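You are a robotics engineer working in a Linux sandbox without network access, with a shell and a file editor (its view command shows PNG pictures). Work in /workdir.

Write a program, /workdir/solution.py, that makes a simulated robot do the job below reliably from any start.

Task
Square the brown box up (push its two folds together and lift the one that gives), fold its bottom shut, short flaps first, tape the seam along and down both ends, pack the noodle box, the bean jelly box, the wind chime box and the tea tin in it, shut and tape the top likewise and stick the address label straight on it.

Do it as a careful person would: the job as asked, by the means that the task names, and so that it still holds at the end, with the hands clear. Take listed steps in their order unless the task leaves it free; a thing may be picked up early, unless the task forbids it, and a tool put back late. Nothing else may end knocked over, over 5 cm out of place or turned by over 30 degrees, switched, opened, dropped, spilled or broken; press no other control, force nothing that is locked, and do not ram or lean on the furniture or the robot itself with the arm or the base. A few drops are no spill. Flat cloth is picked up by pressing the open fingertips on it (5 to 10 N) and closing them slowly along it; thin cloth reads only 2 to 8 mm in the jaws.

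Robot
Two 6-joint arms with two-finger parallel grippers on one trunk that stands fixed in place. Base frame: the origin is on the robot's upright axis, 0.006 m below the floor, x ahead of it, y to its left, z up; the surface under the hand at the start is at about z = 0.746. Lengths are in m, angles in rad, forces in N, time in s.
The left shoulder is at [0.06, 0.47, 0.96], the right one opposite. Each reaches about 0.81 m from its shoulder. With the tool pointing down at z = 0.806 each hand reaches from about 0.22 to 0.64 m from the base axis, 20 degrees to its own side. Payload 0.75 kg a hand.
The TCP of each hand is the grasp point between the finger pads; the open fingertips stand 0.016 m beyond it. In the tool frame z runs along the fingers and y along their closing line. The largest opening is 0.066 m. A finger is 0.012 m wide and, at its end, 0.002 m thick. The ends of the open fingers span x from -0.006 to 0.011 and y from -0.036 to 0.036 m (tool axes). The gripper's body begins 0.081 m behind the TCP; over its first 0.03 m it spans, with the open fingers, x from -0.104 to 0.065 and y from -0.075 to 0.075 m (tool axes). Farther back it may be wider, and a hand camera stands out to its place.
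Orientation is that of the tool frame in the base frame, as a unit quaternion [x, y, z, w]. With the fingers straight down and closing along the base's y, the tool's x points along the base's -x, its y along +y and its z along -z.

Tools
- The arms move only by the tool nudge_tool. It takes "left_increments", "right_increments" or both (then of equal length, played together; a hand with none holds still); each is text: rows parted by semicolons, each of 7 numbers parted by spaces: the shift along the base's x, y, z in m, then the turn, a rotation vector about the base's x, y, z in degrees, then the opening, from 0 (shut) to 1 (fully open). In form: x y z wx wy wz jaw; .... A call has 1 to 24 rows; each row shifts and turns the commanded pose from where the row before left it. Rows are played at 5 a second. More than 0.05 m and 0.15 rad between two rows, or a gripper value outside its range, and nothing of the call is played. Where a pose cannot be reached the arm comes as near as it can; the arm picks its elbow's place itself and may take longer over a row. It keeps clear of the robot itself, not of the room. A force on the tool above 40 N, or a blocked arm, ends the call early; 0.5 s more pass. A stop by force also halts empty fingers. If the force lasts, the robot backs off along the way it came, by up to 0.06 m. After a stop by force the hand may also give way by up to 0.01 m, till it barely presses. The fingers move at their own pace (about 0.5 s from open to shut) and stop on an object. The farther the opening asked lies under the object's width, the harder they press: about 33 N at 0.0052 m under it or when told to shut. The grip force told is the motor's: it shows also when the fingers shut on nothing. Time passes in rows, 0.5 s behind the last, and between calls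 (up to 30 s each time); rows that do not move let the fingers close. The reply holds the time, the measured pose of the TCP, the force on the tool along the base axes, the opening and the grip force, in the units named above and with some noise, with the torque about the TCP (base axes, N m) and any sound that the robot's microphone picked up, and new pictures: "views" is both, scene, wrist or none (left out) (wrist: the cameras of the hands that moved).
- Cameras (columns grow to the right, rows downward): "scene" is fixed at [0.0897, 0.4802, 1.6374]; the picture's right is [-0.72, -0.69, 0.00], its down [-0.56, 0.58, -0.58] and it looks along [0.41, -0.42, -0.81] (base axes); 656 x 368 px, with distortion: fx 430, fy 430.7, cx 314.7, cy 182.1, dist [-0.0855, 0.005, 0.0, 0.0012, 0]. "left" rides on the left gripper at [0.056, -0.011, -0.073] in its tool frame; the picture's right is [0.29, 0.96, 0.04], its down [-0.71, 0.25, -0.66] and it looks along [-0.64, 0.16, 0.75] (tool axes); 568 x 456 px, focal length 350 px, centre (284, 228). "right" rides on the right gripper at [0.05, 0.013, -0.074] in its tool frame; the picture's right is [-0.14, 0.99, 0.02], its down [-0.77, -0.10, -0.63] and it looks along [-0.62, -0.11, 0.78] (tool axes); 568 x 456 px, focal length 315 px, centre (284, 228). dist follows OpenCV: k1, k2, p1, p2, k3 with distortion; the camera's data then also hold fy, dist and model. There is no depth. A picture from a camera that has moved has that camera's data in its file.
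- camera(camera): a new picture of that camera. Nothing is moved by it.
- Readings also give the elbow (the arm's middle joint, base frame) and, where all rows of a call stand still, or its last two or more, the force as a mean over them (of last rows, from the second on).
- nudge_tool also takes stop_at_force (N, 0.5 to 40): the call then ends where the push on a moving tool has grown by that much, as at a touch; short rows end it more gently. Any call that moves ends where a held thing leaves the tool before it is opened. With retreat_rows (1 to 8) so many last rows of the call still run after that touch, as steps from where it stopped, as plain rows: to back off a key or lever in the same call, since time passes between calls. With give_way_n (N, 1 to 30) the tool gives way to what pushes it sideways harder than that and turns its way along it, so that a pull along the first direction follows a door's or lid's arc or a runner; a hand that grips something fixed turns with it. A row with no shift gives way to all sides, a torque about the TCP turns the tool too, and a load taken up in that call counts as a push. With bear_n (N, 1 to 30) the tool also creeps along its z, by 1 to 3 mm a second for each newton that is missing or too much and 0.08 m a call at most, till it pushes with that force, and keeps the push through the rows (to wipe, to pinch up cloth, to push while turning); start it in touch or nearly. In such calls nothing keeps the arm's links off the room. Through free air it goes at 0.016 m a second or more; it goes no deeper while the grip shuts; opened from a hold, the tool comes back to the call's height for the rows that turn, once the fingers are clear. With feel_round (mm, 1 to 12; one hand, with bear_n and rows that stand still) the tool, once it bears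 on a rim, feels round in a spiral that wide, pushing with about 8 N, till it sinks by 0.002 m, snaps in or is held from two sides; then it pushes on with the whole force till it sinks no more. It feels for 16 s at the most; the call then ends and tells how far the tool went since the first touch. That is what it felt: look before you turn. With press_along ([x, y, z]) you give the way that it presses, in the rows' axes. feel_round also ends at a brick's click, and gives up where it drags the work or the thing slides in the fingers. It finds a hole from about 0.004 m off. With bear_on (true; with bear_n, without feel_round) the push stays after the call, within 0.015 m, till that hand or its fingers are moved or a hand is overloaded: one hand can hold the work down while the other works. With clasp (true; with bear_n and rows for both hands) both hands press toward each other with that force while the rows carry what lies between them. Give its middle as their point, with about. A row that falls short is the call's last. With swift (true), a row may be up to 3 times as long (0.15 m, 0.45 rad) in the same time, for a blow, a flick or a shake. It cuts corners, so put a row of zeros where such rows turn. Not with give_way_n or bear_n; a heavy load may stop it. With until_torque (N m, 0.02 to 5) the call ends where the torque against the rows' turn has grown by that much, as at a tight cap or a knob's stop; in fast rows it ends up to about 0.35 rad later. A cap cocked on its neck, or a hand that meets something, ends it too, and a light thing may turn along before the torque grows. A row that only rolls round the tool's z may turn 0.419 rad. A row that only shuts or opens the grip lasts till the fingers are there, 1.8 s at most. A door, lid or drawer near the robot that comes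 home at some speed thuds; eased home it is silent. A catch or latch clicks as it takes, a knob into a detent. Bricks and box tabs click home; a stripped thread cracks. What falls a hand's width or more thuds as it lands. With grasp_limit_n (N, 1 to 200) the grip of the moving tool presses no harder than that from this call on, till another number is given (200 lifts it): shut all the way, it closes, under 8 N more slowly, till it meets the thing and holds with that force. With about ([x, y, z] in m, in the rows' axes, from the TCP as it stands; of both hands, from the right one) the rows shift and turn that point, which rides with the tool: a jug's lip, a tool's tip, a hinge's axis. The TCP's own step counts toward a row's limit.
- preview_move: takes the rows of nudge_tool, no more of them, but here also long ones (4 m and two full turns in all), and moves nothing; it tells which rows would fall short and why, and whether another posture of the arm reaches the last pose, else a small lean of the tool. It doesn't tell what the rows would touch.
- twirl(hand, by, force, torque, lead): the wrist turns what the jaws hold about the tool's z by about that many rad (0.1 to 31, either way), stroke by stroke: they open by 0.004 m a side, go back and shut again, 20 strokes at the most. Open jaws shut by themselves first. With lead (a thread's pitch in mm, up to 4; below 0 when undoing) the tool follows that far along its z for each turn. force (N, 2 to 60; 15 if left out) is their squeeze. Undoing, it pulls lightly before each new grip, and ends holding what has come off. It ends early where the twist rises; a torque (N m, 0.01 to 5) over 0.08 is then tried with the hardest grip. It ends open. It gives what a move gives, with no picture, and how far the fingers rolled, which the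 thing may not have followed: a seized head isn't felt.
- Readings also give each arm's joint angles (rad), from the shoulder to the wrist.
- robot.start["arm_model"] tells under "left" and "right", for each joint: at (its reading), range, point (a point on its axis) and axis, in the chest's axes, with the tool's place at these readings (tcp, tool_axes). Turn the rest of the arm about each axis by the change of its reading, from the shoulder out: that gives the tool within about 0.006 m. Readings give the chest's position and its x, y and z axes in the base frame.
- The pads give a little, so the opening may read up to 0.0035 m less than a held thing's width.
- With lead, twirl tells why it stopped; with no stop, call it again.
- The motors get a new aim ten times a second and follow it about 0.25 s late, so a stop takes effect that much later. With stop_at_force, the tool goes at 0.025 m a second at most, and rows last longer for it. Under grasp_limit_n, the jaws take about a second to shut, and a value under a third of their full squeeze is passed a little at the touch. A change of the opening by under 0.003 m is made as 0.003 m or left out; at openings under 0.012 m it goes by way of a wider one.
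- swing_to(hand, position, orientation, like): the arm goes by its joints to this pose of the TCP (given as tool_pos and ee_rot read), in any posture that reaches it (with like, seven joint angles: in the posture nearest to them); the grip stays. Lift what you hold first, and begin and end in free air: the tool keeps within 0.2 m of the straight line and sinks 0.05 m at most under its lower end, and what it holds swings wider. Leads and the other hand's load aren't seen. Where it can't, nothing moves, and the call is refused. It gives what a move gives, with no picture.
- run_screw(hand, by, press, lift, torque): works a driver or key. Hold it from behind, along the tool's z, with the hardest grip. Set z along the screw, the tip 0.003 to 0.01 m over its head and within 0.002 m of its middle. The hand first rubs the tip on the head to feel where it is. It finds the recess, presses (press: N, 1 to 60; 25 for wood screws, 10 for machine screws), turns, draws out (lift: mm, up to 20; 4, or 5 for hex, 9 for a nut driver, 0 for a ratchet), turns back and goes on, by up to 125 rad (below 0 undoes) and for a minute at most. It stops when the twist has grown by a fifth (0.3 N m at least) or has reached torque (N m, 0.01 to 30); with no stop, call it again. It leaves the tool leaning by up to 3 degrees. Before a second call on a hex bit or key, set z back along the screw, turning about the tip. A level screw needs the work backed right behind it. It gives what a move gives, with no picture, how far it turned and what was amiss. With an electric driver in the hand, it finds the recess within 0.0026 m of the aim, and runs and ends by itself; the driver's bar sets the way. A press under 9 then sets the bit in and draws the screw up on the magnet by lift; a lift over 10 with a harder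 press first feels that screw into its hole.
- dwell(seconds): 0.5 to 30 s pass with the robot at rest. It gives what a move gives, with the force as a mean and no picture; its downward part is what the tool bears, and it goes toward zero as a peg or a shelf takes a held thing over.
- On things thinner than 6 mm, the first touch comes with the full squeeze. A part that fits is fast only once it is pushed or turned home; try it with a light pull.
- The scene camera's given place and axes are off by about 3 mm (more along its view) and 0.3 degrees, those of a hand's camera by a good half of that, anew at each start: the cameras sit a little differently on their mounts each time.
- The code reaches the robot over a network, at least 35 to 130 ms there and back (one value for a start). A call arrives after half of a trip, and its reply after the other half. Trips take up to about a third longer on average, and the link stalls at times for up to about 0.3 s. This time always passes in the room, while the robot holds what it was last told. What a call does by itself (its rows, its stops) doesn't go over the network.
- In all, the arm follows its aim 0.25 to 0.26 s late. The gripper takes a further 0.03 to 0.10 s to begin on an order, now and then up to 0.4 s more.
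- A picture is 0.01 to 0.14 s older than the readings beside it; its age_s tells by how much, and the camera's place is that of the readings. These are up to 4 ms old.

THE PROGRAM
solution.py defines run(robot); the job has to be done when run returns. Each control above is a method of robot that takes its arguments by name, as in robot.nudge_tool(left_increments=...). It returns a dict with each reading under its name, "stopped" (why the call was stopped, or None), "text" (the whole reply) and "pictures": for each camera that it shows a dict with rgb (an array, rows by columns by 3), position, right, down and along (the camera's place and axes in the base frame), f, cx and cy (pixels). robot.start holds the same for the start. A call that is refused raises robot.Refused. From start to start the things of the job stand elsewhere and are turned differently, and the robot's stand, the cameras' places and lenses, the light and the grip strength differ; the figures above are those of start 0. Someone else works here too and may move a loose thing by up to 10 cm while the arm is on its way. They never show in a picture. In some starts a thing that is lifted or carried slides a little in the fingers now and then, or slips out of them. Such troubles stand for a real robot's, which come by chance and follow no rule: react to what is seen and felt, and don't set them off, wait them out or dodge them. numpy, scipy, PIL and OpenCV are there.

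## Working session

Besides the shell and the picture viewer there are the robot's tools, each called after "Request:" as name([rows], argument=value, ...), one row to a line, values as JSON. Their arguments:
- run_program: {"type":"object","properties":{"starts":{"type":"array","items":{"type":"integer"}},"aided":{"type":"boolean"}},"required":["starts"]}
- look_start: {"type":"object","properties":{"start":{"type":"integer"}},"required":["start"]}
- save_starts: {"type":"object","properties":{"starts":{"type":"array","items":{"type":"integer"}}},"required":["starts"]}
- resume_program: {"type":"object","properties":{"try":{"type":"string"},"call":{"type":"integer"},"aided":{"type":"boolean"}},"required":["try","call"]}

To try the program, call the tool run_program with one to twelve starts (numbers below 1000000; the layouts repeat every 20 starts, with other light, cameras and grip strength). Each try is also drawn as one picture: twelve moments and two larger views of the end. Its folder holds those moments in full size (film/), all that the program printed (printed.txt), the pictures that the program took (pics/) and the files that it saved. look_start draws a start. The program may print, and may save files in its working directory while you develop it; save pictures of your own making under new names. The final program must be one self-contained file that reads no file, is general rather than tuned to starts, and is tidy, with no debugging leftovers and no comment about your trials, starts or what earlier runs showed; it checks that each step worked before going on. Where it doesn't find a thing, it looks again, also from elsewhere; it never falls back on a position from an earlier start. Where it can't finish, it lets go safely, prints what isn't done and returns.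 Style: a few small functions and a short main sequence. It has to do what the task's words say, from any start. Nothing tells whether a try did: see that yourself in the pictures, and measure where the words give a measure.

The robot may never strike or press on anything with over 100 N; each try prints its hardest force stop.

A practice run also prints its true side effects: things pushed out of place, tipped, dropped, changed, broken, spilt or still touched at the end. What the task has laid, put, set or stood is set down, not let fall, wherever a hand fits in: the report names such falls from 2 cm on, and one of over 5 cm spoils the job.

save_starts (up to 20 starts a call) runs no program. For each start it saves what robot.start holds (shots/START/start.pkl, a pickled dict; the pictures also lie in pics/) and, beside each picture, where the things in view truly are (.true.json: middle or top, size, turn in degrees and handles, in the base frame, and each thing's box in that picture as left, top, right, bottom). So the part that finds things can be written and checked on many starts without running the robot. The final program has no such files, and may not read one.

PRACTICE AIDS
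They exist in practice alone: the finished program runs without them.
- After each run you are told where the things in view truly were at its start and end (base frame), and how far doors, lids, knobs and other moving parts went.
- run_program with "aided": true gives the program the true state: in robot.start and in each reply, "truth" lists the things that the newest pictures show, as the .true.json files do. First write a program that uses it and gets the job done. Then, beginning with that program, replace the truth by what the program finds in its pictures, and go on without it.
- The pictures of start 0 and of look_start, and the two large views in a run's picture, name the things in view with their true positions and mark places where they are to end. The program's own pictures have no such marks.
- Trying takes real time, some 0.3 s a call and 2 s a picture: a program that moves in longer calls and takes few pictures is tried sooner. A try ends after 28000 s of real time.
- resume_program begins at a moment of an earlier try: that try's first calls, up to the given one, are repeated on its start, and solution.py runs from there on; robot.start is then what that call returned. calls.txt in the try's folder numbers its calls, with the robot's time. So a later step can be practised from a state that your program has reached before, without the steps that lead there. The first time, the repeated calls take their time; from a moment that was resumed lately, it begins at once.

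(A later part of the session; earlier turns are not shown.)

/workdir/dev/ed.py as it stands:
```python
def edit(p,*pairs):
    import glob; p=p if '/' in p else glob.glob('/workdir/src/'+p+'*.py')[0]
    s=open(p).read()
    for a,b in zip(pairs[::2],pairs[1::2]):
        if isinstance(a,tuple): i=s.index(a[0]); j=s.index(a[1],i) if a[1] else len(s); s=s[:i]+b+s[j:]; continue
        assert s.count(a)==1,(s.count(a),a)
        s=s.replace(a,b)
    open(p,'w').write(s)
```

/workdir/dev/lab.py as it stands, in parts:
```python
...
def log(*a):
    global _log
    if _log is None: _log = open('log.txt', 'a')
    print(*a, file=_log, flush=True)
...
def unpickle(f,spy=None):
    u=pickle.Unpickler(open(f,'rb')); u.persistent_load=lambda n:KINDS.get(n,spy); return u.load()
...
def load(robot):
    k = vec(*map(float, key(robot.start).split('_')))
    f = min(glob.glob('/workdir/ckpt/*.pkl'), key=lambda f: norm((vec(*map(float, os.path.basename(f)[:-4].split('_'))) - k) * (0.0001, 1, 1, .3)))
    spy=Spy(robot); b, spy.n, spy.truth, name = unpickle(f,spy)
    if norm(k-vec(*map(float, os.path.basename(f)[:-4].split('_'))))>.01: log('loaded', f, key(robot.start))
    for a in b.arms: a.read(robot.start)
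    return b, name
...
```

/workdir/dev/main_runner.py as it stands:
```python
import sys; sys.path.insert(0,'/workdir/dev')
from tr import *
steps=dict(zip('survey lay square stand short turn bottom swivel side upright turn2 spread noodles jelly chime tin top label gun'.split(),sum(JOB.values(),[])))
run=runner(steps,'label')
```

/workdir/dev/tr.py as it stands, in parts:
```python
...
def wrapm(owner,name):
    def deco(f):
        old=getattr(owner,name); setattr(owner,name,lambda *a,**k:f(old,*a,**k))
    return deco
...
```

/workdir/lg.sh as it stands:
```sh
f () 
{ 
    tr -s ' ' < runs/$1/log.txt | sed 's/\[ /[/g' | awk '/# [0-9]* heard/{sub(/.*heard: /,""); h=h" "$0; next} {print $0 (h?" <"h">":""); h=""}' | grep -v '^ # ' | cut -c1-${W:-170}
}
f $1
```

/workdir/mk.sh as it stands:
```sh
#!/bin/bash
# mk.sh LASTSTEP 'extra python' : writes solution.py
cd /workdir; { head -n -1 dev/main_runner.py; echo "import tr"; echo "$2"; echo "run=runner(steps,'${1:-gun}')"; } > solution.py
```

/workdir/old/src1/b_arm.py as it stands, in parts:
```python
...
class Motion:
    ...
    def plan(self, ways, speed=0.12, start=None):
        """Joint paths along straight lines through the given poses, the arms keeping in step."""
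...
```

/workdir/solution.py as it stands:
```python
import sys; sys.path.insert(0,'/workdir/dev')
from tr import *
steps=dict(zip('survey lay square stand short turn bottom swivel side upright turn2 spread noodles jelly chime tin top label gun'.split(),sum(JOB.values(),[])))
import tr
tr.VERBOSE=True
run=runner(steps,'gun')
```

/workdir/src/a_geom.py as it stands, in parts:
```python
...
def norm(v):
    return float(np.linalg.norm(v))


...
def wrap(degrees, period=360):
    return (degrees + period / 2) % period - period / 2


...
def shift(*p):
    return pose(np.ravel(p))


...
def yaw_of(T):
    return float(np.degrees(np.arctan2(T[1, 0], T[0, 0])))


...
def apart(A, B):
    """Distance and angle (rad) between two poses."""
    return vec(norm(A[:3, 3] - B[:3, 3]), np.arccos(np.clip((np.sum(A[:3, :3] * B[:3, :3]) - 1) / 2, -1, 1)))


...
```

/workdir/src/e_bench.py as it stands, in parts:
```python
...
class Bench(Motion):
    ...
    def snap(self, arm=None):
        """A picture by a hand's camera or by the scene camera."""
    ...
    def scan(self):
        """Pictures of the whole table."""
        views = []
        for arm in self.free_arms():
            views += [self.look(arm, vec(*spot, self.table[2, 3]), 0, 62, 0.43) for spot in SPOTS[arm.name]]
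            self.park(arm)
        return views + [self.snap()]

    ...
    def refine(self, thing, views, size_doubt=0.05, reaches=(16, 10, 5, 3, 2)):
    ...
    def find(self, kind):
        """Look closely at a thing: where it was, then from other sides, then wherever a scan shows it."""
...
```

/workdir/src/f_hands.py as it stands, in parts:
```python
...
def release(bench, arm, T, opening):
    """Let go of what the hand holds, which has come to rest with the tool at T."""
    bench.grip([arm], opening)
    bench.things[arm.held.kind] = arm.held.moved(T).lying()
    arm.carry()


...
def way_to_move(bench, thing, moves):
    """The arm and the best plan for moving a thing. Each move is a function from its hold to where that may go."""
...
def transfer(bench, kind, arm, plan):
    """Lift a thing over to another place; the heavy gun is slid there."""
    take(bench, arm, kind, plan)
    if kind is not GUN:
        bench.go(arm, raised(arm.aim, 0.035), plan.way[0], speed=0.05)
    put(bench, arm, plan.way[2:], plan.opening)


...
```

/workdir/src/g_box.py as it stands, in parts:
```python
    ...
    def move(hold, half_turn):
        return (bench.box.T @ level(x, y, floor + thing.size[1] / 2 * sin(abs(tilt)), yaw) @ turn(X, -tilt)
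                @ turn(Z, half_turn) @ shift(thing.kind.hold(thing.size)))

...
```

```bash
cd /workdir && grep -n -i "thud" runs/165_start20/log.txt | cut -c1-300; grep -n '^  !' runs/165_start2[01]/log.txt | cut -c1-260; grep CKPT runs/165_start20/log.txt | cut -c1-60 | tr '\n' ';'; ls runs/165_start30; cat dev/tr.py | head -120
```

```text
19:  # 97 heard: thud stopped in row 10 (right hand): the held thing left the tool; the commanded pose is now the measured one
runs/165_start20/log.txt:20:  ! 97 a move was cut short: stopped in row 10 (right hand): the held thing left the tool; the commanded pose is now the measured one
runs/165_start20/log.txt:42:  ! 199 a move was cut short: out of reach
runs/165_start20/log.txt:117:  ! 507 a move was cut short: stopped in row 7 (left hand): the held thing left the tool; the commanded pose is now the measured one
runs/165_start20/log.txt:144:  ! 638 a move was cut short: out of reach
runs/165_start21/log.txt:62:  ! 290 a move was cut short: out of reach
runs/165_start21/log.txt:138:  ! 617 a move was cut short: out of reach
runs/165_start21/log.txt:155:  ! 652 a move was cut short: out of reach
CKPT survey 165_start20 62 t=100;CKPT lay 165_start20 63 t=112;CKPT pushed 165_start20 173 t=314;CKPT square 165_start20 198 t=376;CKPT stand 165_start20 215 t=415;CKPT short 165_start20 231 t=459;CKPT turn 165_start20 249 t=487;CKPT shut1 165_start20 263 t=516;CKPT bottom 165_start20 337 t=678;CKPT swivel 165_start20 351 t=700;CKPT side 165_start20 366 t=736;CKPT upright 165_start20 387 t=782;CKPT turn2 165_start20 405 t=811;CKPT spread 165_start20 421 t=847;CKPT noodles 165_start20 458 t=907;CKPT jelly 165_start20 491 t=960;CKPT chime 165_start20 559 t=1072;CKPT tin 165_start20 595 t=1138;CKPT shut2 165_start20 620 t=1195;CKPT top 165_start20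 695 t=1355;CKPT label 165_start20 741 t=1443;CKPT gun 165_start20 760 t=1475;calls.txt
film
film.png
fit_062_cal.pkl
fit_070_tea.pkl
fit_075_close.pkl
fit_110_box.pkl
fit_135_box.pkl
fit_151_box.pkl
fit_167_box.pkl
fit_185_box.pkl
fit_198_box.pkl
fit_206_tape.pkl
fit_213_close.pkl
fit_222_hold.pkl
fit_227_hold.pkl
fit_234_hold.pkl
fit_267_box.pkl
fit_287_box.pkl
fit_302_box.pkl
fit_323_box.pkl
fit_341_box.pkl
fit_357_box.pkl
fit_365_noodle.pkl
fit_370_close.pkl
fit_384_close.pkl
fit_392_box.pkl
fit_400_jelly.pkl
fit_407_close.pkl
fit_423_close.pkl
fit_431_box.pkl
fit_439_chime.pkl
fit_445_close.pkl
fit_458_close.pkl
fit_466_box.pkl
fit_474_tea.pkl
fit_481_close.pkl
fit_497_close.pkl
fit_505_box.pkl
fit_529_box.pkl
fit_537_tape.pkl
fit_542_close.pkl
fit_552_hold.pkl
fit_557_hold.pkl
fit_564_hold.pkl
fit_596_box.pkl
fit_610_address.pkl
fit_622_label.pkl
fit_628_label.pkl
fit_652_box.pkl
fit_656_label.pkl
log.txt
pics
printed.txt
readings.txt
scan.pkl
solution.py
"""Wraps the program's functions so that they log against the truth."""
import sys,time; sys.path.insert(0,'/workdir/dev')
import lab; from lab import *
TRUE={'noodle box':('noodle box',90,180),'bean jelly box':('bean jelly box',90,180),'wind chime box':('wind chime box',0,90),'tea tin':('tea tin',0,1e-3),'tape gun':('red tape gun',0,360),'address label':('address label',0,360)}
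def wrapm(owner,name):
    def deco(f):
        old=getattr(owner,name); setattr(owner,name,lambda *a,**k:f(old,*a,**k))
    return deco
def off(b,t):
    n,dy,per=TRUE[t.kind.name]; tr=b.robot.truth.get(n)
    return f"{n.split()[-2]} {np.r_[(t.T[:2,3]-tr['centre'][:2])*1e3,wrap(yaw_of(t.T)-tr['yaw']-dy,per)].round().astype(int)}" if tr else n
def short(c): return ' '.join(f"{k[:4]}={v:.3g}" if np.isscalar(v) else '' for k,v in (c or {}).items())
LAST={}
lab.print=lambda *a,**k: print(*a,**k) if k else log('  >',*[np.round(x,4) if isinstance(x,(float,np.ndarray)) else x for x in a])
@wrapm(lab,'fit')
def _(old,views,blocks_of,guess,doubt,colour,hidden,*a,**k):
    r=old(views,blocks_of,guess,doubt,colour,hidden,*a,**k); LAST.setdefault('fits',[]).append((r,views,blocks_of(r.values),hidden)); return r
def keep(b,tag):
    F=LAST.pop('fits',[])
    if F: r,views,blocks,hidden=max(F,key=lambda f:f[0].share); dump((r,[strip(v) for v in views],blocks,b),'fit_%03d_%s.pkl'%(b.robot.n,tag))
    return [int(f[0].share*100) for f in F]
def strip(v):
    w=View.__new__(View); w.__dict__={k:x for k,x in v.__dict__.items() if k not in('rgb','tint','lightness')}; return w
@wrapm(Bench,'locate')
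def _(old,b,kind,views,near=None):
    LAST.pop('fits',0); t,s=old(b,kind,views,near); log('  locate',off(b,t),'%.2f'%s,'near' if near else '')
    if near or s<.6: keep(b,kind.name.split()[-2])
    return t,s
@wrapm(Bench,'calibrate')
def _(old,b,views):
    r=old(b,views); from data import true_flatbox
    if b.robot.truth: log('  cal',((r.values[:4]-true_flatbox(b.robot.truth))*(1e3,1e3,1e3,1)).round(1),'%.2f'%r.share)
    dump(([strip(v) for v in views],b,b.robot.truth),'scan.pkl'); keep(b,'cal'); return r
@wrapm(Bench,'find_box')
def _(old,b,*a,**k):
    LAST.pop('fits',0); before=b.box
    try: return old(b,*a,**k)
    finally:
        s=f"  box {keep(b,'box')} moved {((b.box.T-before.T)[:2,3]*1e3).round()} {wrap(yaw_of(b.box.T)-yaw_of(before.T)):.0f} c={b.box.corner:.0f} {b.box.upper.round().astype(int)}"
        if b.robot.truth:
            T,c=true_box(b.robot); s+=f" err {((b.box.T-T)[:3,3]*1e3).round()} {wrap(yaw_of(b.box.T)-yaw_of(T),180):.1f} "+flaps_txt(b.robot.truth)
        log(s)
def flaps_txt(T):
    g=lambda n:'%.0f'%T[n]['now'] if n in T else '?'
    return 'c='+g('brown box left wall')+''.join(f" {e[0]}["+' '.join(g(f'brown box {w} {e} flap') for w in('right','back','left','front'))+']' for e in('bottom','top'))
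@wrapm(Motion,'call')
def _(old,m,control,arms=(),**k):
    try: return old(m,control,arms,**k)
    except Trouble as e: log('  !',m.robot.n,str(e)[:150]); raise
PERSIST=True
def logged(step,b):
    try: step(b)
    except Trouble as e: log('RETRY',b.robot.n,repr(e)[:100],'>'.join(f'{x.name}:{x.lineno}' for x in traceback.extract_tb(e.__traceback__) if '/src/' in x.filename)); raise
@wrapm(lab,'tape_seam')
def _(old,b):
    save(b,'shut2' if b.box.lower.min()>45 else 'shut1'); old(b)
@wrapm(lab,'overbend')
def _(old,b,*a):
    save(b,'pushed'); return old(b,*a)
def runner(steps,last=None):
    @guard
    def run(robot):
        if robot.start['clock']<.01:
            spy=Spy(robot); spy.truth={t['name']:t for t in robot.start.get('truth',[])}; b=Bench(spy); todo=list(steps)
        else:
            b,name=load(robot); name=dict(pushed='lay',long='shut1',see='bottom',flip='turn2').get(name,name)
            if name in('shut1','shut2'):
                lab.tape_seam(b); name='bottom' if name=='shut1' else 'top'; save(b,name)
                if name==last: return
            todo=list(steps)[list(steps).index(name)+1:]
        for name in todo:
            persist(b,partial(logged,steps[name])) if PERSIST else steps[name](b)
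            save(b,name)
            if name=='gun': withdraw(b)
            if name==last: break
    return run
@wrapm(Bench,'reach')
def _(old,b,arm,plan):
    if plan.cost>float(os.environ.get('MIN',.7)) or VERBOSE and plan.cost and plan.way and len(plan.way)>1: log(f'  plan {arm.name} {plan.cost:.2f}',short(plan.choice),why(b,arm,plan))
    return old(b,arm,plan)
VERBOSE=False
def why(b,arm,plan):
    if plan.q is None or not plan.way or plan.cost<.3: return ''
    Q=list(itertools.accumulate(plan.way[1:], lambda near, T: arm.ik(T, near), initial=plan.q)); k=int(np.argmax([arm.strain(q) for q in Q]))
    G=[clearance(arm.hand_points(T,plan.opening),b.room()+[k for k in b.loose() if min(k.gaps(np.array([apply(W,TIP[:3,3]) for W in plan.way])))>0]) for T in plan.way]
    C=[clearance(apply(T,(lambda p:p[p[:,2]<-.03])(hand_skin(round(plan.opening,3)))),b.carton()) for T in plan.way]
    return f"(card {min(C)*1e3:.0f}@{np.argmin(C)} strain {arm.strain(Q[k]):.2f}@{k}/{len(Q)} d={norm(arm.links(Q[k])[1]-arm.shoulder):.3f} q={Q[k].round(1)}; gap {min(G)*1e3:.0f}@{np.argmin(G)})"
@wrapm(Bench,'refine')
def _(old,b,thing,views,*a):
    if a: LAST.pop('fits',0)
    t,s=old(b,thing,views,*a)
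    if a: log('  close',off(b,t),'z%.0f'%((t.T[2,3]-b.robot.truth.get(TRUE[t.kind.name][0],{}).get('foot_top_z',[0])[0])*1e3),keep(b,'close'),'change',((t.T-thing.T)[:2,3]*1e3).round(1))
    return t,s
@wrapm(lab,'slide_gun')
def _(old,b,points):
    T=b.things[GUN].T; log('  slide gun'); old(b,points); log('  by',(b.things[GUN].T-T)[:2,3])
@wrapm(lab,'set_aside')
def _(old,b,k,*r):
    log('  aside' if r else '  bring',k.name[:9],b.things[k].T[:2,3].round(2)); old(b,k,*r); log('  to',b.things[k].T[:2,3].round(2))
@wrapm(lab,'check_gun')
def _(old,b,**k):
    LAST.pop('fits',0)
    try: old(b,**k)
    finally:
        if 'fits' in LAST:
            r=max((f[0] for f in LAST['fits']),key=lambda r:r.share); log('  hold',keep(b,'hold'),(r.values*([1e3]*3+[57.3]*3)).round(1))
TRACE={}   # every, cams, upto: split slow moves and log after each part
def tipof(a,T=BASE): return (apply(inv(T)@a.at,TIP[:3,3])*1e3).round().astype(int)
@wrapm(Motion,'move')
def _(old,m,ways,speed=.1):
    n=len(next(iter(ways.values())))
    if not TRACE or speed>=.1: return old(m,ways,speed)
    k=TRACE.get('every',1)
    for i in range(0,n,k):
        old(m,{a:w[i:i+k] for a,w in ways.items()},speed); r=m.call('dwell',seconds=.5)
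        T,c=true_box(m.robot,TRACE.get('cams',('scene',)))
        if 'show' in TRACE: log(f'   {min(i+k,n)}/{n} #{m.robot.n}',TRACE['show'](m,T,c,r))
        else: log(f'   {min(i+k,n)}/{n} #{m.robot.n}',flaps_txt(m.robot.truth),T[:3,3].round(3),'%.0f'%yaw_of(T),T[2,:3].round(2),*[f"{a.name[0]}{err(a).round().astype(int)}{np.round(r[a.name+'_contact_force']).astype(int)}" for a in ways])
        TRACE['upto']=TRACE.get('upto',99)-1
        if TRACE['upto']<=0: raise Trouble('trace over')
```

```bash
cd /workdir && W=200 ./lg.sh 165_start20 | sed -n '8,30p'; W=200 ./lg.sh 165_start20 | grep -n -A12 '! 507'; grep -i "gun\|slide\|  by" runs/165_start30/log.txt | cut -c1-160
```

```text
CKPT survey 165_start20 62 t=100
CKPT lay 165_start20 63 t=112
 locate tape [4 2 1] 0.75 near
 slide gun
 plan right 0.13 open=0.04 spin=170 pitc=-10 roll=0 alon=0 
 close tape [4 4 1] z-2 [77] change [-0.4 1.6]
 by [-0.007 -0.023]
 aside tea tin [0.33 -0.24]
 locate tea [4 1 0] 0.77 near
 plan right 0.03 open=0.0632 spin=0 pitc=0 roll=0 alon=0 
 close tea [3 1 0] z-2 [78] change [-0.5 -0.2]
 ! 97 a move was cut short: stopped in row 10 (right hand): the held thing left the tool; the commanded pose is now the measured one < thud stopped in row 10 (right hand): the held thing left the tool
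 aside tea tin [0.33 -0.24]
 locate tea [6 1 0] 0.84 near
 plan right 0.07 open=0.0637 spin=0 pitc=0 roll=-12 alon=0 
 close tea [4 0 0] z-2 [84] change [-1.7 -0.4]
 to [0.31 -0.52]
 aside noodle bo [0.42 0.25]
 locate noodle [-1 2 0] 0.94 near
 plan left 0.03 open=0.0646 spin=0 pitc=0 roll=0 alon=0 
 close noodle [0 2 0] z-2 [92] change [0.3 0.1]
 to [0.34 0.31]
 plan left 0.02 open=0.04 alon=0 firs=8 back=0 
104: ! 507 a move was cut short: stopped in row 7 (left hand): the held thing left the tool; the commanded pose is now the measured one
105- locate chime [-3 3 1] 0.89 near
106- plan left 0.74 open=0.066 spin=0 pitc=10 roll=0 alon=0 (card 8@4 strain 0.81@3/5 d=0.561 q=[1. 0.8 1. -0.2 1.3 2. ]; gap 22@4)
107- close chime [-49 79 4] z-2 [28] change [-0.5 5.2]
108- locate chime [1 4 1] 0.85 near
109- plan left 0.77 open=0.066 spin=90 pitc=10 roll=0 alon=0 (card 8@4 strain 0.81@3/5 d=0.561 q=[1. 0.8 1. -0.2 1.3 2. ]; gap 9@1)
110- close chime [0 4 1] z-2 [82] change [-1.6 0.2]
111- close chime [1 2 1] z5 [65] change [1.3 -1.6]
112- box [87] moved [-0. 0.] -0 c=88 [-34 -52 -36 -50] err [2. 1. 0.] 0.9 c=92 b[90 90 90 90] t[-35 -50 -36 -52]
113-CKPT chime 165_start20 559 t=1072
114- locate tea [5 0 0] 0.65 near
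115- plan right 0.54 open=0.0578 spin=0 pitc=20 roll=12 alon=0 (card 9@4 strain 0.66@3/5 d=0.549 q=[0.8 0.8 1.1 0.1 0.9 -0.2]; gap 20@4)
116- close tea [6 -1 0] z-2 [67] change [1.5 -1.1]
CKPT gun 165_start30 659 t=1324
```

```bash
cd /workdir && grep "tape\|  hold \[" runs/165_start30/log.txt | cut -c1-160; cat > dev/gundrift.py <<'E'
import sys,pickle,glob,os; sys.path.insert(0,'/workdir/dev')
from lab import *
import lab
for d in sys.argv[1:]:
    out=[]
    try: v,b,truth=pickle.load(open(d+'/scan.pkl','rb'))
    except Exception as e: print(d,e); continue
    g=truth.get('red tape gun')
    for f in sorted(glob.glob(d+'/fit_*_tape.pkl')):
        r,views,blocks,b=pickle.load(open(f,'rb')); out.append(r.values[:3])
    if g: out=[np.r_[(o[:2]-g['centre'][:2])*1e3,wrap(o[2]-g['yaw'])].round().astype(int) for o in out]
    print(os.path.basename(d),g and (np.round(g['centre'][:2],3),g['yaw']),*out)
E
python3 dev/gundrift.py runs/165_* runs/163_*
```

```text
  locate tape [5 1 0] 0.68 
  locate tape [5 2 0] 0.67 near
  close tape [4 2 0] z1 [64] change [-0.9 -0.3]
  hold [86, 45, 27] [-0.1  0.3 -1.  -0.6 -0.  -0.3]
  hold [69, 39, 16] [ 0.  -0.1 -0.7 -0.6 -0.  -0.5]
  hold [57, 62, 16] [ 3.2  1.4 -0.9 -0.5 -1.8 -1.1]
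  locate tape [5 2 0] 0.77 near
  close tape [4 2 1] z1 [64] change [-0.8 -0.3]
  hold [85, 79, 26] [ 0.   0.1 -0.1 -0.6  0.3 -0.4]
  hold [71, 42, 15] [-0.7  0.4  0.4 -0.7  0.  -0.6]
  hold [64, 64, 15] [ 4.6  0.7 -0.6 -0.5 -0.2 -1.1]
runs/165_start20 A load persistent id instruction was encountered, but no persistent_load function was specified.
runs/165_start21 A load persistent id instruction was encountered, but no persistent_load function was specified.
runs/165_start23 A load persistent id instruction was encountered, but no persistent_load function was specified.
runs/165_start28 A load persistent id instruction was encountered, but no persistent_load function was specified.
runs/165_start29 A load persistent id instruction was encountered, but no persistent_load function was specified.
runs/165_start30 A load persistent id instruction was encountered, but no persistent_load function was specified.
runs/163_start22 A load persistent id instruction was encountered, but no persistent_load function was specified.
runs/163_start25 A load persistent id instruction was encountered, but no persistent_load function was specified.
runs/163_start26 A load persistent id instruction was encountered, but no persistent_load function was specified.
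runs/163_start27 A load persistent id instruction was encountered, but no persistent_load function was specified.
runs/163_start36 A load persistent id instruction was encountered, but no persistent_load function was specified.
```

```bash
cd /workdir && grep -n "def " dev/lab.py | head -40; sed -n '1,200p' dev/lab.py | grep -n -A12 "def dump"
```

```text
7:def log(*a):
14:    def __init__(s, robot, n=0): s._r = robot; s.n = n; s.start = robot.start; s.Refused = robot.Refused; s.truth = {}
15:    def __getattr__(s, name):
16:        def call(**kw):
25:def box_state(spy, cams=('scene',)):
31:def err(arm): return ((arm.at - arm.aim)[:3, 3] * 1000).round(1)
32:def ortho(v, T, xr, yr, res=0.0004, grid=0.02):
50:    def persistent_id(s,o): return o.name if isinstance(o,Kind) else 'robot' if isinstance(o,Spy) else None
51:def unpickle(f,spy=None):
53:def dump(o,f): _P(open(f,'wb')).dump(o)
54:def save(b, name):
60:def key(r): return '%.1f_%.4f_%.4f_%.4f' % (r['clock'], sum(r['left_tool_pos']), sum(r['right_tool_pos']), sum(r['left_joint angles'])+sum(r['right_joint angles']))
61:def load(robot):
68:def guard(f):
69:    def run(robot):
73:def thing(spy,name):
76:def true_gun_in_hand(spy,R):
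81:def true_flat(spy,name,cam='scene'):
83:def true_box(spy,cams=('scene',)):
101:def ptxt(T): return f"{T[:3,3].round(3)} yaw {yaw_of(T):.1f} up {T[2,:3].round(2)}"
102:def ckpt(name,run):
53:def dump(o,f): _P(open(f,'wb')).dump(o)
54-def save(b, name):
55-    """Checkpoint: resume with resume_program(try, call=n)."""
56-    spy = b.robot; r = b.call('dwell',seconds=0.5)
57-    print(name, os.path.basename(os.getcwd()), spy.n, key(r), file=open('/workdir/ckpt/index.txt', 'a'))
58-    dump((b, spy.n, spy.truth, name), '/workdir/ckpt/%s.pkl' % key(r))
59-    log('CKPT', name, os.path.basename(os.getcwd()), spy.n, 't=%.0f'%r['clock'])
60-def key(r): return '%.1f_%.4f_%.4f_%.4f' % (r['clock'], sum(r['left_tool_pos']), sum(r['right_tool_pos']), sum(r['left_joint angles'])+sum(r['right_joint angles']))
61-def load(robot):
62-    k = vec(*map(float, key(robot.start).split('_')))
63-    f = min(glob.glob('/workdir/ckpt/*.pkl'), key=lambda f: norm((vec(*map(float, os.path.basename(f)[:-4].split('_'))) - k) * (0.0001, 1, 1, .3)))
64-    spy=Spy(robot); b, spy.n, spy.truth, name = unpickle(f,spy)
65-    if norm(k-vec(*map(float, os.path.basename(f)[:-4].split('_'))))>.01: log('loaded', f, key(robot.start))
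```

```bash
cd /workdir && cat > dev/gundrift.py <<'E'
import sys,pickle,glob,os; sys.path.insert(0,'/workdir/dev')
from lab import *
import lab
idx=[l.split() for l in open('/workdir/ckpt/index.txt')]
for d in sys.argv[1:]:
    run=os.path.basename(d); out=[]; g0=None
    for name,r,n,k in idx:
        if r!=run: continue
        b,n,truth,_=unpickle('/workdir/ckpt/%s.pkl'%k)
        g=truth.get('red tape gun')
        if not g: continue
        v=np.r_[np.array(g['centre'][:2])*1e3,g['yaw']]
        if g0 is None: g0=v; last=v
        if np.abs(v-last).max()>1.5: out.append(f"{name}{(v-g0).round().astype(int)}"); last=v
    print(run,g0.round(),'F=%.0f'%0,*out)
E
python3 dev/gundrift.py runs/165_* runs/163_* runs/16[012]_*
```

```text
165_start20 [ 476. -341.    4.] F=0 pushed[ -5 -24  -7] bottom[  4 -32  -9] top[  2 -37 -16]
165_start21 [ 560. -364.   47.] F=0 pushed[ 49 -41   0] bottom[ 23 -37  -1]
165_start23 [ 570. -398.   30.] F=0 bottom[6 7 6] top[19 16  7]
165_start28 [ 581. -404.   16.] F=0 bottom[ 3 -1  6] top[ 5 -2  7]
165_start29 [ 582. -353.   41.] F=0 pushed[20 -4  0] bottom[-6  8  0] top[ 1 12 -3]
165_start30 [ 447. -401.    8.] F=0 bottom[ 4  7 10] top[13 12 16]
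163_start22 [ 506. -442.  -29.] F=0 bottom[ 4 -2  1] top[ 9 -6  2]
163_start25 [ 500. -366.   49.] F=0 pushed[-117  -68    1]
163_start26 [ 506. -473.   22.] F=0 bottom[ 5 -1  0] top[12  0  0]
163_start27 [ 432. -417.   -4.] F=0 bottom[ 13 -11  -9] top[ 31 -18 -14]
163_start36 [ 590. -343.  -20.] F=0 bottom[12 -4  0] top[16 -5  1]
160_start25 [ 386. -433.   50.] F=0
161_start25 [ 386. -433.   50.] F=0
162_start25 [ 386. -433.   50.] F=0 bottom[ 9  4 -2]
```

```bash
cd /workdir && for f in $(ls -v runs/1[3-6]*/log.txt); do awk -v F=$(basename $(dirname $f)) '/close |locate |hold /{last=$0} /CKPT/{ck=$2} /^  ! .*left the tool/{print F, "after", ck, "|", substr(last,1,40), "|", $2, $11,$12; want=1; next} want&&/locate|FAIL|RETRY|box /{print "      ->", substr($0,1,80); want=0}' $f; done | grep -v "after pushed" | head -60
```

```text
      -> RETRY 136 Missed('a move was cut short: stopped in row 6 (right hand): the held 
      ->   box [87] moved [-1.  3.] 1 c=91 [0 0 0 0] err [3. 1. 5.] 0.4 c=90 b[0 0 -0 0] 
      ->   box [88] moved [2. 3.] -1 c=91 [0 0 0 0] err [-3. -7.  1.] -0.6 c=90 b[1 0 1 0
      ->   box [15, 16, 83, 83] moved [-16.  79.] -7 c=82 [0 0 0 0] err [ 0. -2. -0.] 0.1
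      ->   box [34, 33, 42, 43, 32, 33] moved [0. 0.] 0 c=85 [0 0 0 0] err [  4. -36. -25
      ->   box [22, 49, 86] moved [ 5. 93.] 1 c=76 [ 0  0 -1  0] err [ 2.  3. -1.] 0.1 c=
      ->   box [86] moved [-3.  2.] 1 c=89 [0 0 0 0] err [1. 1. 2.] -0.1 c=89 b[-0 0 -0 1
      -> FAIL Trouble('trace over') square_up:127><genexpr>:127>overbend:120>advance:196
      ->   box [18, 17, 87] moved [ 6. 93.] 0 c=68 [0 0 0 1] err [ 1.  3. -1.] 0.2 c=68 b
      ->   box [92] moved [-1. -5.] -1 c=92 [0 0 0 0] err [ 1.  3. -1.] 0.3 c=92 b[-0 0 -
      ->   box [89] moved [ 1. -0.] -1 c=89 [0 0 0 0] err [-4.  2.  1.] 0.8 c=89 b[-0 0 -
      -> FAIL Trouble('trace over') square_up:127><genexpr>:127>overbend:118>advance:196
149_start0 after lay |   close tea [2 1 0] z0 [75] change [-0.2 | 78 5 (right
      ->   locate tea [3 1 0] 0.76 near
      ->   box [80, 81] moved [3. 2.] 0 c=88 [0 0 0 0] err [ 3. -1. -0.] 0.1 c=88 b[-0 0 
      ->   box [85] moved [2. 5.] -0 c=90 [0 0 0 0] err [ 4. -4.  4.] -0.4 c=90 b[-0 0 0 
      ->   box [72, 72] moved [3. 5.] 0 c=90 [0 0 0 0] err [2. 5. 1.] 1.0 c=89 b[-0 0 0 0
153_start18 after shut1 |   close tape [0 1 1] z-0 [54] change [-0 | 511 9 (right
      ->   locate tape [12 -3  8] 0.33 near
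      ->   box [84, 85] moved [3. 2.] 0 c=88 [0 0 0 0] err [-5. -3.  1.] -1.1 c=89 b[-0 0
      ->   box [89] moved [0. 2.] -0 c=90 [0 0 0 0] err [ 6. -4.  0.] -0.9 c=90 b[0 0 0 0
159_start36 after lay |   close tea [3 0 0] z-1 [84] change [-0. | 96 7 (right
      ->   locate tea [3 0 0] 0.78 near
159_start36 after lay |   close tea [4 0 0] z-1 [83] change [-0. | 129 10 (right
      ->   locate tea [4 0 0] 0.83 near
163_start26 after survey |   close noodle [ 0 -1  0] z-2 [92] chang | 79 8 (left
      ->   locate noodle [0 0 0] 0.90 near
165_start20 after lay |   close tea [3 1 0] z-2 [78] change [-0. | 97 10 (right
      ->   locate tea [6 1 0] 0.84 near
165_start20 after jelly |   close chime [-1  4  1] z-2 [86] change | 507 7 (left
      ->   locate chime [-3  3  1] 0.89 near
      ->   box [93] moved [1. 5.] -0 c=90 [0 0 0 0] err [-2. -0.  2.] -0.3 c=90 b[-0 0 0 
```

```bash
cd /workdir && cat src/c_view.py
```

```text
# ---------------------------------------------------------------- pictures

MAP_CELL = 0.004
MAP = np.stack(np.meshgrid(np.arange(0.1, 0.9, MAP_CELL), np.arange(-0.75, 0.75, MAP_CELL), [0]), -1)[:, :, 0]


def camera_pose(picture):
    axes = np.column_stack([picture["right"], picture["down"], picture["along"]])
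    return pose(picture["position"], Rotation.from_matrix(axes).as_matrix())


def ramp(values, zero, one):
    return np.clip((values - zero) / (one - zero), 0, 1)


def sample(image, pixels):
    """The image's values at a grid of pixels, NaN outside it."""
    grid = np.clip(pixels, -9, 9999).astype(np.float32)
    return cv2.remap(np.float32(image), grid[..., 0], grid[..., 1], cv2.INTER_LINEAR, borderValue=(np.nan,) * 3)


class View:
    """A picture with its camera and with the arms' readings at that moment."""

    def __init__(self, picture, arms, arm=None):
        self.raw = np.asarray(picture["rgb"])
        self.f = vec(picture["f"], picture.get("fy", picture["f"]))
        self.c = vec(picture["cx"], picture["cy"]) - 0.5
        self.dist = np.array(picture.get("dist", np.zeros(5)), float)
        self.told, self.arm = camera_pose(picture), arm
        self.states = {other: (other.reading, other.width, other.cargo) for other in arms}
        self.white = np.ones(3)
        self.correct(BASE)

    def correct(self, scene_error):
        """Put the camera where it truly is."""
        if self.arm:
            reading = self.states[self.arm][0]
            self.T = self.arm.fk(reading + self.arm.offset) @ inv(self.arm.fk(reading)) @ self.told @ self.arm.mount_error
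        else:
            self.T = self.told @ scene_error

    def project(self, points):
        v = (points - self.T[:3, 3]) @ self.T[:3, :3]
        depth = np.maximum(v[..., 2], 1e-3)
        x, y = v[..., 0] / depth, v[..., 1] / depth
        k1, k2, p1, p2, k3 = self.dist
        r2 = np.minimum(x * x + y * y, 2.0)
        gain = 1 + r2 * (k1 + r2 * (k2 + r2 * k3))
        return np.stack([x * gain + 2 * p1 * x * y + p2 * (r2 + 2 * x * x),
                         y * gain + p1 * (r2 + 2 * y * y) + 2 * p2 * x * y], -1) * self.f + self.c

    def cover(self, bodies):
        """The pixels that convex bodies, each given by its corners, take up."""
        mask = np.zeros(self.raw.shape[:2], np.uint8)
        for corners in bodies:
            if apply(inv(self.T), corners)[:, 2].min() > -0.02:
                hull = cv2.convexHull(np.int32(np.clip(self.project(corners), -3e4, 3e4) * 8))
                cv2.fillConvexPoly(mask, hull, 1, shift=3)
        return mask

    def hidden(self, blocks=(), cargo=True):
        """The pixels that show the robot or one of the blocks."""
        bodies = [block.corners for block in blocks]
        for arm, (reading, width, held) in self.states.items():
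            q = reading + arm.offset
            parts = finger_parts(width) + PALM * (arm is not self.arm) + [block.corners for block in held] * cargo
            bodies += [apply(arm.fk(q), part) for part in parts]
            bodies += [limb.corners for limb in arm.limbs(q) if arm is not self.arm]
        return cv2.dilate(self.cover(bodies), np.ones((7, 7) if self.arm else (3, 3))) > 0

    def table_grey(self, height):
        """Colours of the grey pixels in the middle of the table, each scaled to a mean of 1."""
        grid = MAP[70:290:2, 50:140:2] + height * Z
        colours = sample(np.where(self.hidden()[..., None], np.nan, self.raw), self.project(grid)).reshape(-1, 3)
        high, low = colours.max(1), colours.min(1)
        colours = colours[(high < 248) & (low > 55) & (high < 1.45 * low)]
        return colours / colours.mean(1, keepdims=True)

    @cached_property
    def rgb(self):
        return np.float32(np.minimum(self.raw / self.white, 255 / self.white.max()))

    @cached_property
    def tint(self):
        """Hue (0 red, 60 yellow, 120 green, 240 blue) and strength of each pixel's colour."""
        r, g, b = cv2.split(np.log(cv2.GaussianBlur(self.rgb, (0, 0), 0.7) + 12))
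        return cv2.cartToPolar(r - (g + b) / 2, (g - b) * 0.866, angleInDegrees=True)[::-1]

    @cached_property
    def lightness(self):
        """Each pixel's brightness against that of the picture's light parts."""
        grey = self.rgb.max(2)
        return grey / np.percentile(grey, 88)


def tinted(hue, spread, weakest, strongest=9.0):
    """A colour: a function that tells for each pixel of a view how like it is, from 0 to 1."""
    def likeness(view):
        hues, strength = view.tint
        return (ramp(np.abs(wrap(hues - hue)), spread + 8, spread) * ramp(strength, 0.55 * weakest, weakest)
                * ramp(strength, 1.25 * strongest, strongest))
    return likeness


def dark(view):
    return ramp(view.lightness, 0.72, 0.58) * ramp(view.tint[1], 0.42, 0.3)


def not_dark(view):
    return 1 - dark(view)


def white(view):
    return ramp(view.lightness, 0.72, 0.86) * ramp(view.tint[1], 0.2, 0.12)


def printed(view):
    """Dark strokes on a light ground."""
    ground = cv2.morphologyEx(view.lightness, cv2.MORPH_CLOSE, np.ones((17, 17)))
    ink = ramp(view.lightness / ground, 0.8, 0.55) * ramp(ground, 0.7, 0.85) * ramp(view.tint[1], 0.25, 0.15)
    return ramp(cv2.blur(ink, (7, 7)), 0, 0.4)


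def either(*colours):
    return lambda view: np.max([colour(view) for colour in colours], axis=0)


def both(*colours):
    return lambda view: np.min([colour(view) for colour in colours], axis=0)


def filled(colour):
    """The colour's patches together with what is printed on them."""
    def likeness(view):
        patches = cv2.morphologyEx(np.uint8(colour(view) > 0.5), cv2.MORPH_CLOSE, np.ones((3, 3)))
        result = np.zeros(patches.shape, np.float32)
        for contour in cv2.findContours(patches, cv2.RETR_EXTERNAL, cv2.CHAIN_APPROX_SIMPLE)[0]:
            hull, (x, y, w, h) = cv2.convexHull(contour), cv2.boundingRect(contour)
            if patches[y:y + h, x:x + w].sum() > 0.22 * cv2.contourArea(hull):
                cv2.fillConvexPoly(result, hull, 1)
        return result
    return likeness


def from_above(views, colour, hidden, height):
    """How much of the colour each view shows in each cell of the map, taken at that height; NaN where it is not seen."""
    return np.array([sample(np.where(mask, np.nan, colour(view)), view.project(MAP + height * Z))
                     for view, mask in zip(views, hidden)])


def search(views, marks, hidden, yaws, allowed=1):
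    """The few places (x, y and yaw) where a thing is most likely to lie.

    The marks are (block, colour) pairs of the thing at the origin. Each should show its colour, and its surroundings not.
    """
    maps = []
    for block, colour in marks:
        seen = from_above(views, colour, hidden, block.T[2, 3])
        maps.append(np.float32((np.nansum(seen, 0) + 0.05) / (np.isfinite(seen).sum(0) + 0.3)) ** 2)
    peaks = []
    for yaw in yaws:
        score = allowed
        for (block, _), likeness in zip(marks, maps):
            outline = apply(turn(Z, yaw), block.corners)[:, :2] / MAP_CELL
            half = int(np.abs(outline).max()) + 8
            inside = np.zeros((2 * half + 1,) * 2, np.float32)
            cv2.fillConvexPoly(inside, cv2.convexHull(np.int32((outline + half) * 8)), 1, shift=3)
            around = cv2.dilate(inside, np.ones((15, 15))) - cv2.dilate(inside, np.ones((7, 7)))
            contrast = cv2.filter2D(likeness, -1, inside / inside.sum() - 1.7 * around / around.sum())
            score = score * (np.maximum(contrast, 0) + 0.02)
        cell = np.unravel_index(score.argmax(), score.shape)
        peaks.append(vec(score[cell], *MAP[cell][:2], yaw))
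    places = []
    for peak in sorted(peaks, key=lambda peak: -peak[0]):
        if all(np.abs((peak[1:] - place) / (0.03, 0.03, 14)).max() > 1 for place in places):
            places.append(peak[1:])
    return places[:5]


def outline_points(view, bodies, hidden, merged):
    """Points on the visible outline of convex bodies, as weights on their corners, and the outward directions there."""
    pixels = view.project(np.vstack(bodies))
    count = len(pixels)
    weights, normals, first = [np.zeros((0, count))], [np.zeros((0, 2))], 0
    for corners in bodies:
        hull = first + cv2.convexHull(np.float32(pixels[first:first + len(corners)]), returnPoints=False)[:, 0]
        first += len(corners)
        for i, j in zip(hull, np.roll(hull, -1)):
            edge = pixels[j] - pixels[i]
            if 1.5 < norm(edge) < 3000:
                t = np.linspace(0, 1, 2 * int(norm(edge) / 7) + 3)[1::2]
                weights.append(np.zeros((len(t), count)))
                weights[-1][:, i], weights[-1][:, j] = 1 - t, t
                normals.append(np.tile(unit((edge[1], -edge[0])), (len(t), 1)))
    weights, normals = np.vstack(weights), np.vstack(normals)
    if len(weights):
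        at = view.project(weights @ np.vstack(bodies))[None]
        keep = (sample(hidden, at)[0] == 0) & (sample(view.cover(bodies * merged), at + 2.5 * normals)[0] < 0.3)
        weights, normals = weights[keep], normals[keep]
    return weights, normals


def find_edges(view, likeness, pixels, normals, reach, merged):
    """How far out along each normal the colour ends; NaN where it is not seen to end."""
    steps = np.arange(-reach - 5.0, reach + 6.0)
    lines = pixels[:, None] + normals[:, None] * steps[:, None]
    beside = normals[:, None, ::-1] * (1.5, -1.5)
    like = sample(likeness, lines)
    rgb = np.mean([sample(view.rgb, lines + k * beside) for k in (-1, 0, 1)], axis=0)
    middle = np.arange(5, len(steps) - 5)
    inside, outside = (np.max([like[:, middle + side * k] for k in ks], axis=0) for side, ks in ((-1, (2, 3)), (1, (3,))))
    slope = np.nan_to_num(np.linalg.norm(np.gradient(rgb, axis=1), axis=2))
    sharp = np.sqrt(slope[:, middle] / (slope[:, middle] + 12))
    score = np.nan_to_num(inside - merged * outside) * sharp * (1 - 0.15 * np.abs(steps[middle]) / reach)
    score *= (slope[:, middle] >= slope[:, middle - 1]) & (slope[:, middle] >= slope[:, middle + 1])
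    rows, best = np.arange(len(pixels)), middle[score.argmax(1)]
    before, peak, after = (slope[rows, best + k] for k in (-1, 0, 1))
    fraction = np.clip((before - after) / (2 * (before + after - 2 * peak) - 1e-6), -0.5, 0.5)
    return np.where(score.max(1) > 0.22, steps[best] + fraction, np.nan)


def rough_fit(views, blocks_of, limits, colour, hidden):
    """The values, within the limits to either side, at which blocks_of(values) covers most of the colour and least else."""
    def misfit(values):
        bodies = [block.corners for block in blocks_of(values)]
        return sum(loss[view.cover(bodies) > 0].sum() for view, loss in zip(views, losses))

    losses = [(0.5 - colour(view)) * ~mask * (1 if view.arm else 3) for view, mask in zip(views, hidden)]
    return differential_evolution(misfit, list(zip(-limits, limits)), maxiter=30, popsize=4, polish=False, seed=0).x


Fit = namedtuple("Fit", "values share")


def best_fit(fits):
    return max(fits, key=lambda result: result.share)


def fit(views, blocks_of, guess, doubt, colour, hidden, reaches=(16, 10, 5, 3, 2), merged=True):
    """Adjust the values until the outline of blocks_of(values) lies on the colour's edges in the views.

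    doubt tells how far off each guess may be. Unless they are merged, each block has an outline of its own.
    The result also tells what share of the outline agrees with the views.
    """
    likeness = [np.where(mask, np.nan, colour(view)) for view, mask in zip(views, hidden)]

    def bodies_at(change):
        return [block.corners for block in blocks_of(guess + change * doubt)]

    def misses(change):
        corners = np.vstack(bodies_at(change))
        return [np.sum((view.project(weights @ corners) - edge) * normals, axis=1) for view, weights, normals, edge in marks]

    def residuals(change):
        miss = np.nan_to_num(np.concatenate(misses(change))) / scale
        return np.r_[np.sign(miss) * np.sqrt(np.log1p(miss ** 2)) * 0.5, change]

    change = np.zeros(len(guess))
    for reach in reaches:
        bodies, marks, scale = bodies_at(change), [], max(reach / 4, 0.7)
        for view, like, mask in zip(views, likeness, hidden):
            weights, normals = outline_points(view, bodies, mask, merged)
            edge = view.project(weights @ np.vstack(bodies))
            if len(edge):
                edge += normals * find_edges(view, like, edge, normals, reach if view.arm else reach // 3 + 2, merged)[:, None]
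            marks.append((view, weights, normals, edge))
        change = least_squares(residuals, change, max_nfev=6, ftol=1e-3).x
    agreed = np.abs(np.concatenate(misses(change))) < 2
    return Fit(guess + change * doubt, agreed.sum() / (len(agreed) + 10))
```

```bash
cd /workdir/dev && python3 - <<'E'
from ed import edit
edit('e', '''        self.gun_slid = np.zeros(3)  # how far it has been slid from its own place
''', '''        self.gun_home = BASE  # its own place, in the frame of where it lies
''')
edit('f', '''def slide_gun(bench, steps):
    gun = bench.things[GUN]
    transfer(bench, GUN, *way_to_move(bench, gun, [shift(step).dot for step in steps]))
    bench.gun_slid = bench.gun_slid + (bench.things[GUN].T - gun.T)[:3, 3]
''', '''def note_gun_moved(bench, before):
    """With the hand still over it, see how far the gun has come from where it lay before."""
    seen, share = bench.refine(bench.things[GUN], [bench.snap(bench.right)], 0.001, (50, 30, 16, 8, 4, 3))
    if share > 0.4:
        bench.things[GUN] = seen
    bench.gun_home = inv(bench.things[GUN].T) @ before.T @ bench.gun_home


def slide_gun(bench, moves):
    gun = bench.things[GUN]
    transfer(bench, GUN, *way_to_move(bench, gun, [move.dot for move in moves]))
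    note_gun_moved(bench, gun)
''', '''    slide_gun(bench, sorted(steps, key=drawback)[:3])
''', '''    slide_gun(bench, map(shift, sorted(steps, key=drawback)[:3]))
''', '''    if norm(bench.gun_slid) > 0.01:
        bench.find(GUN)
        slide_gun(bench, [-bench.gun_slid])
''', '''    for _ in range(2):
        if max(apart(bench.gun_home, BASE) / (0.025, 0.25)) > 1:
            gun = bench.find(GUN)
            slide_gun(bench, [gun.T @ bench.gun_home @ inv(gun.T)])
''')
edit('h', '''    release(bench, arm, plan.way[1], plan.opening)
    bench.gun_place = None
    bench.go(arm, plan.way[0])
''', '''    release(bench, arm, plan.way[1], plan.opening)
    before, bench.gun_place = bench.gun_place, None
    bench.go(arm, plan.way[0])
    note_gun_moved(bench, before)
''')
E
cd /workdir; grep -n "gun_slid" -r dev/*.py src | head; cat >> dev/tr.py <<'E'
@wrapm(lab,'note_gun_moved')
def _(old,b,before):
    old(b,before); log('  gun home',(b.gun_home[:2,3]*1e3).round(),'%.0f'%yaw_of(b.gun_home))
E
./mk.sh gun 'tr.VERBOSE=True'
```

```text
dev/tr.py:140:Motion.heard=[]; Bench.gun_place=None; Bench.gun_slid=np.zeros(3); Arm.busy=False; Arm.held=None
```

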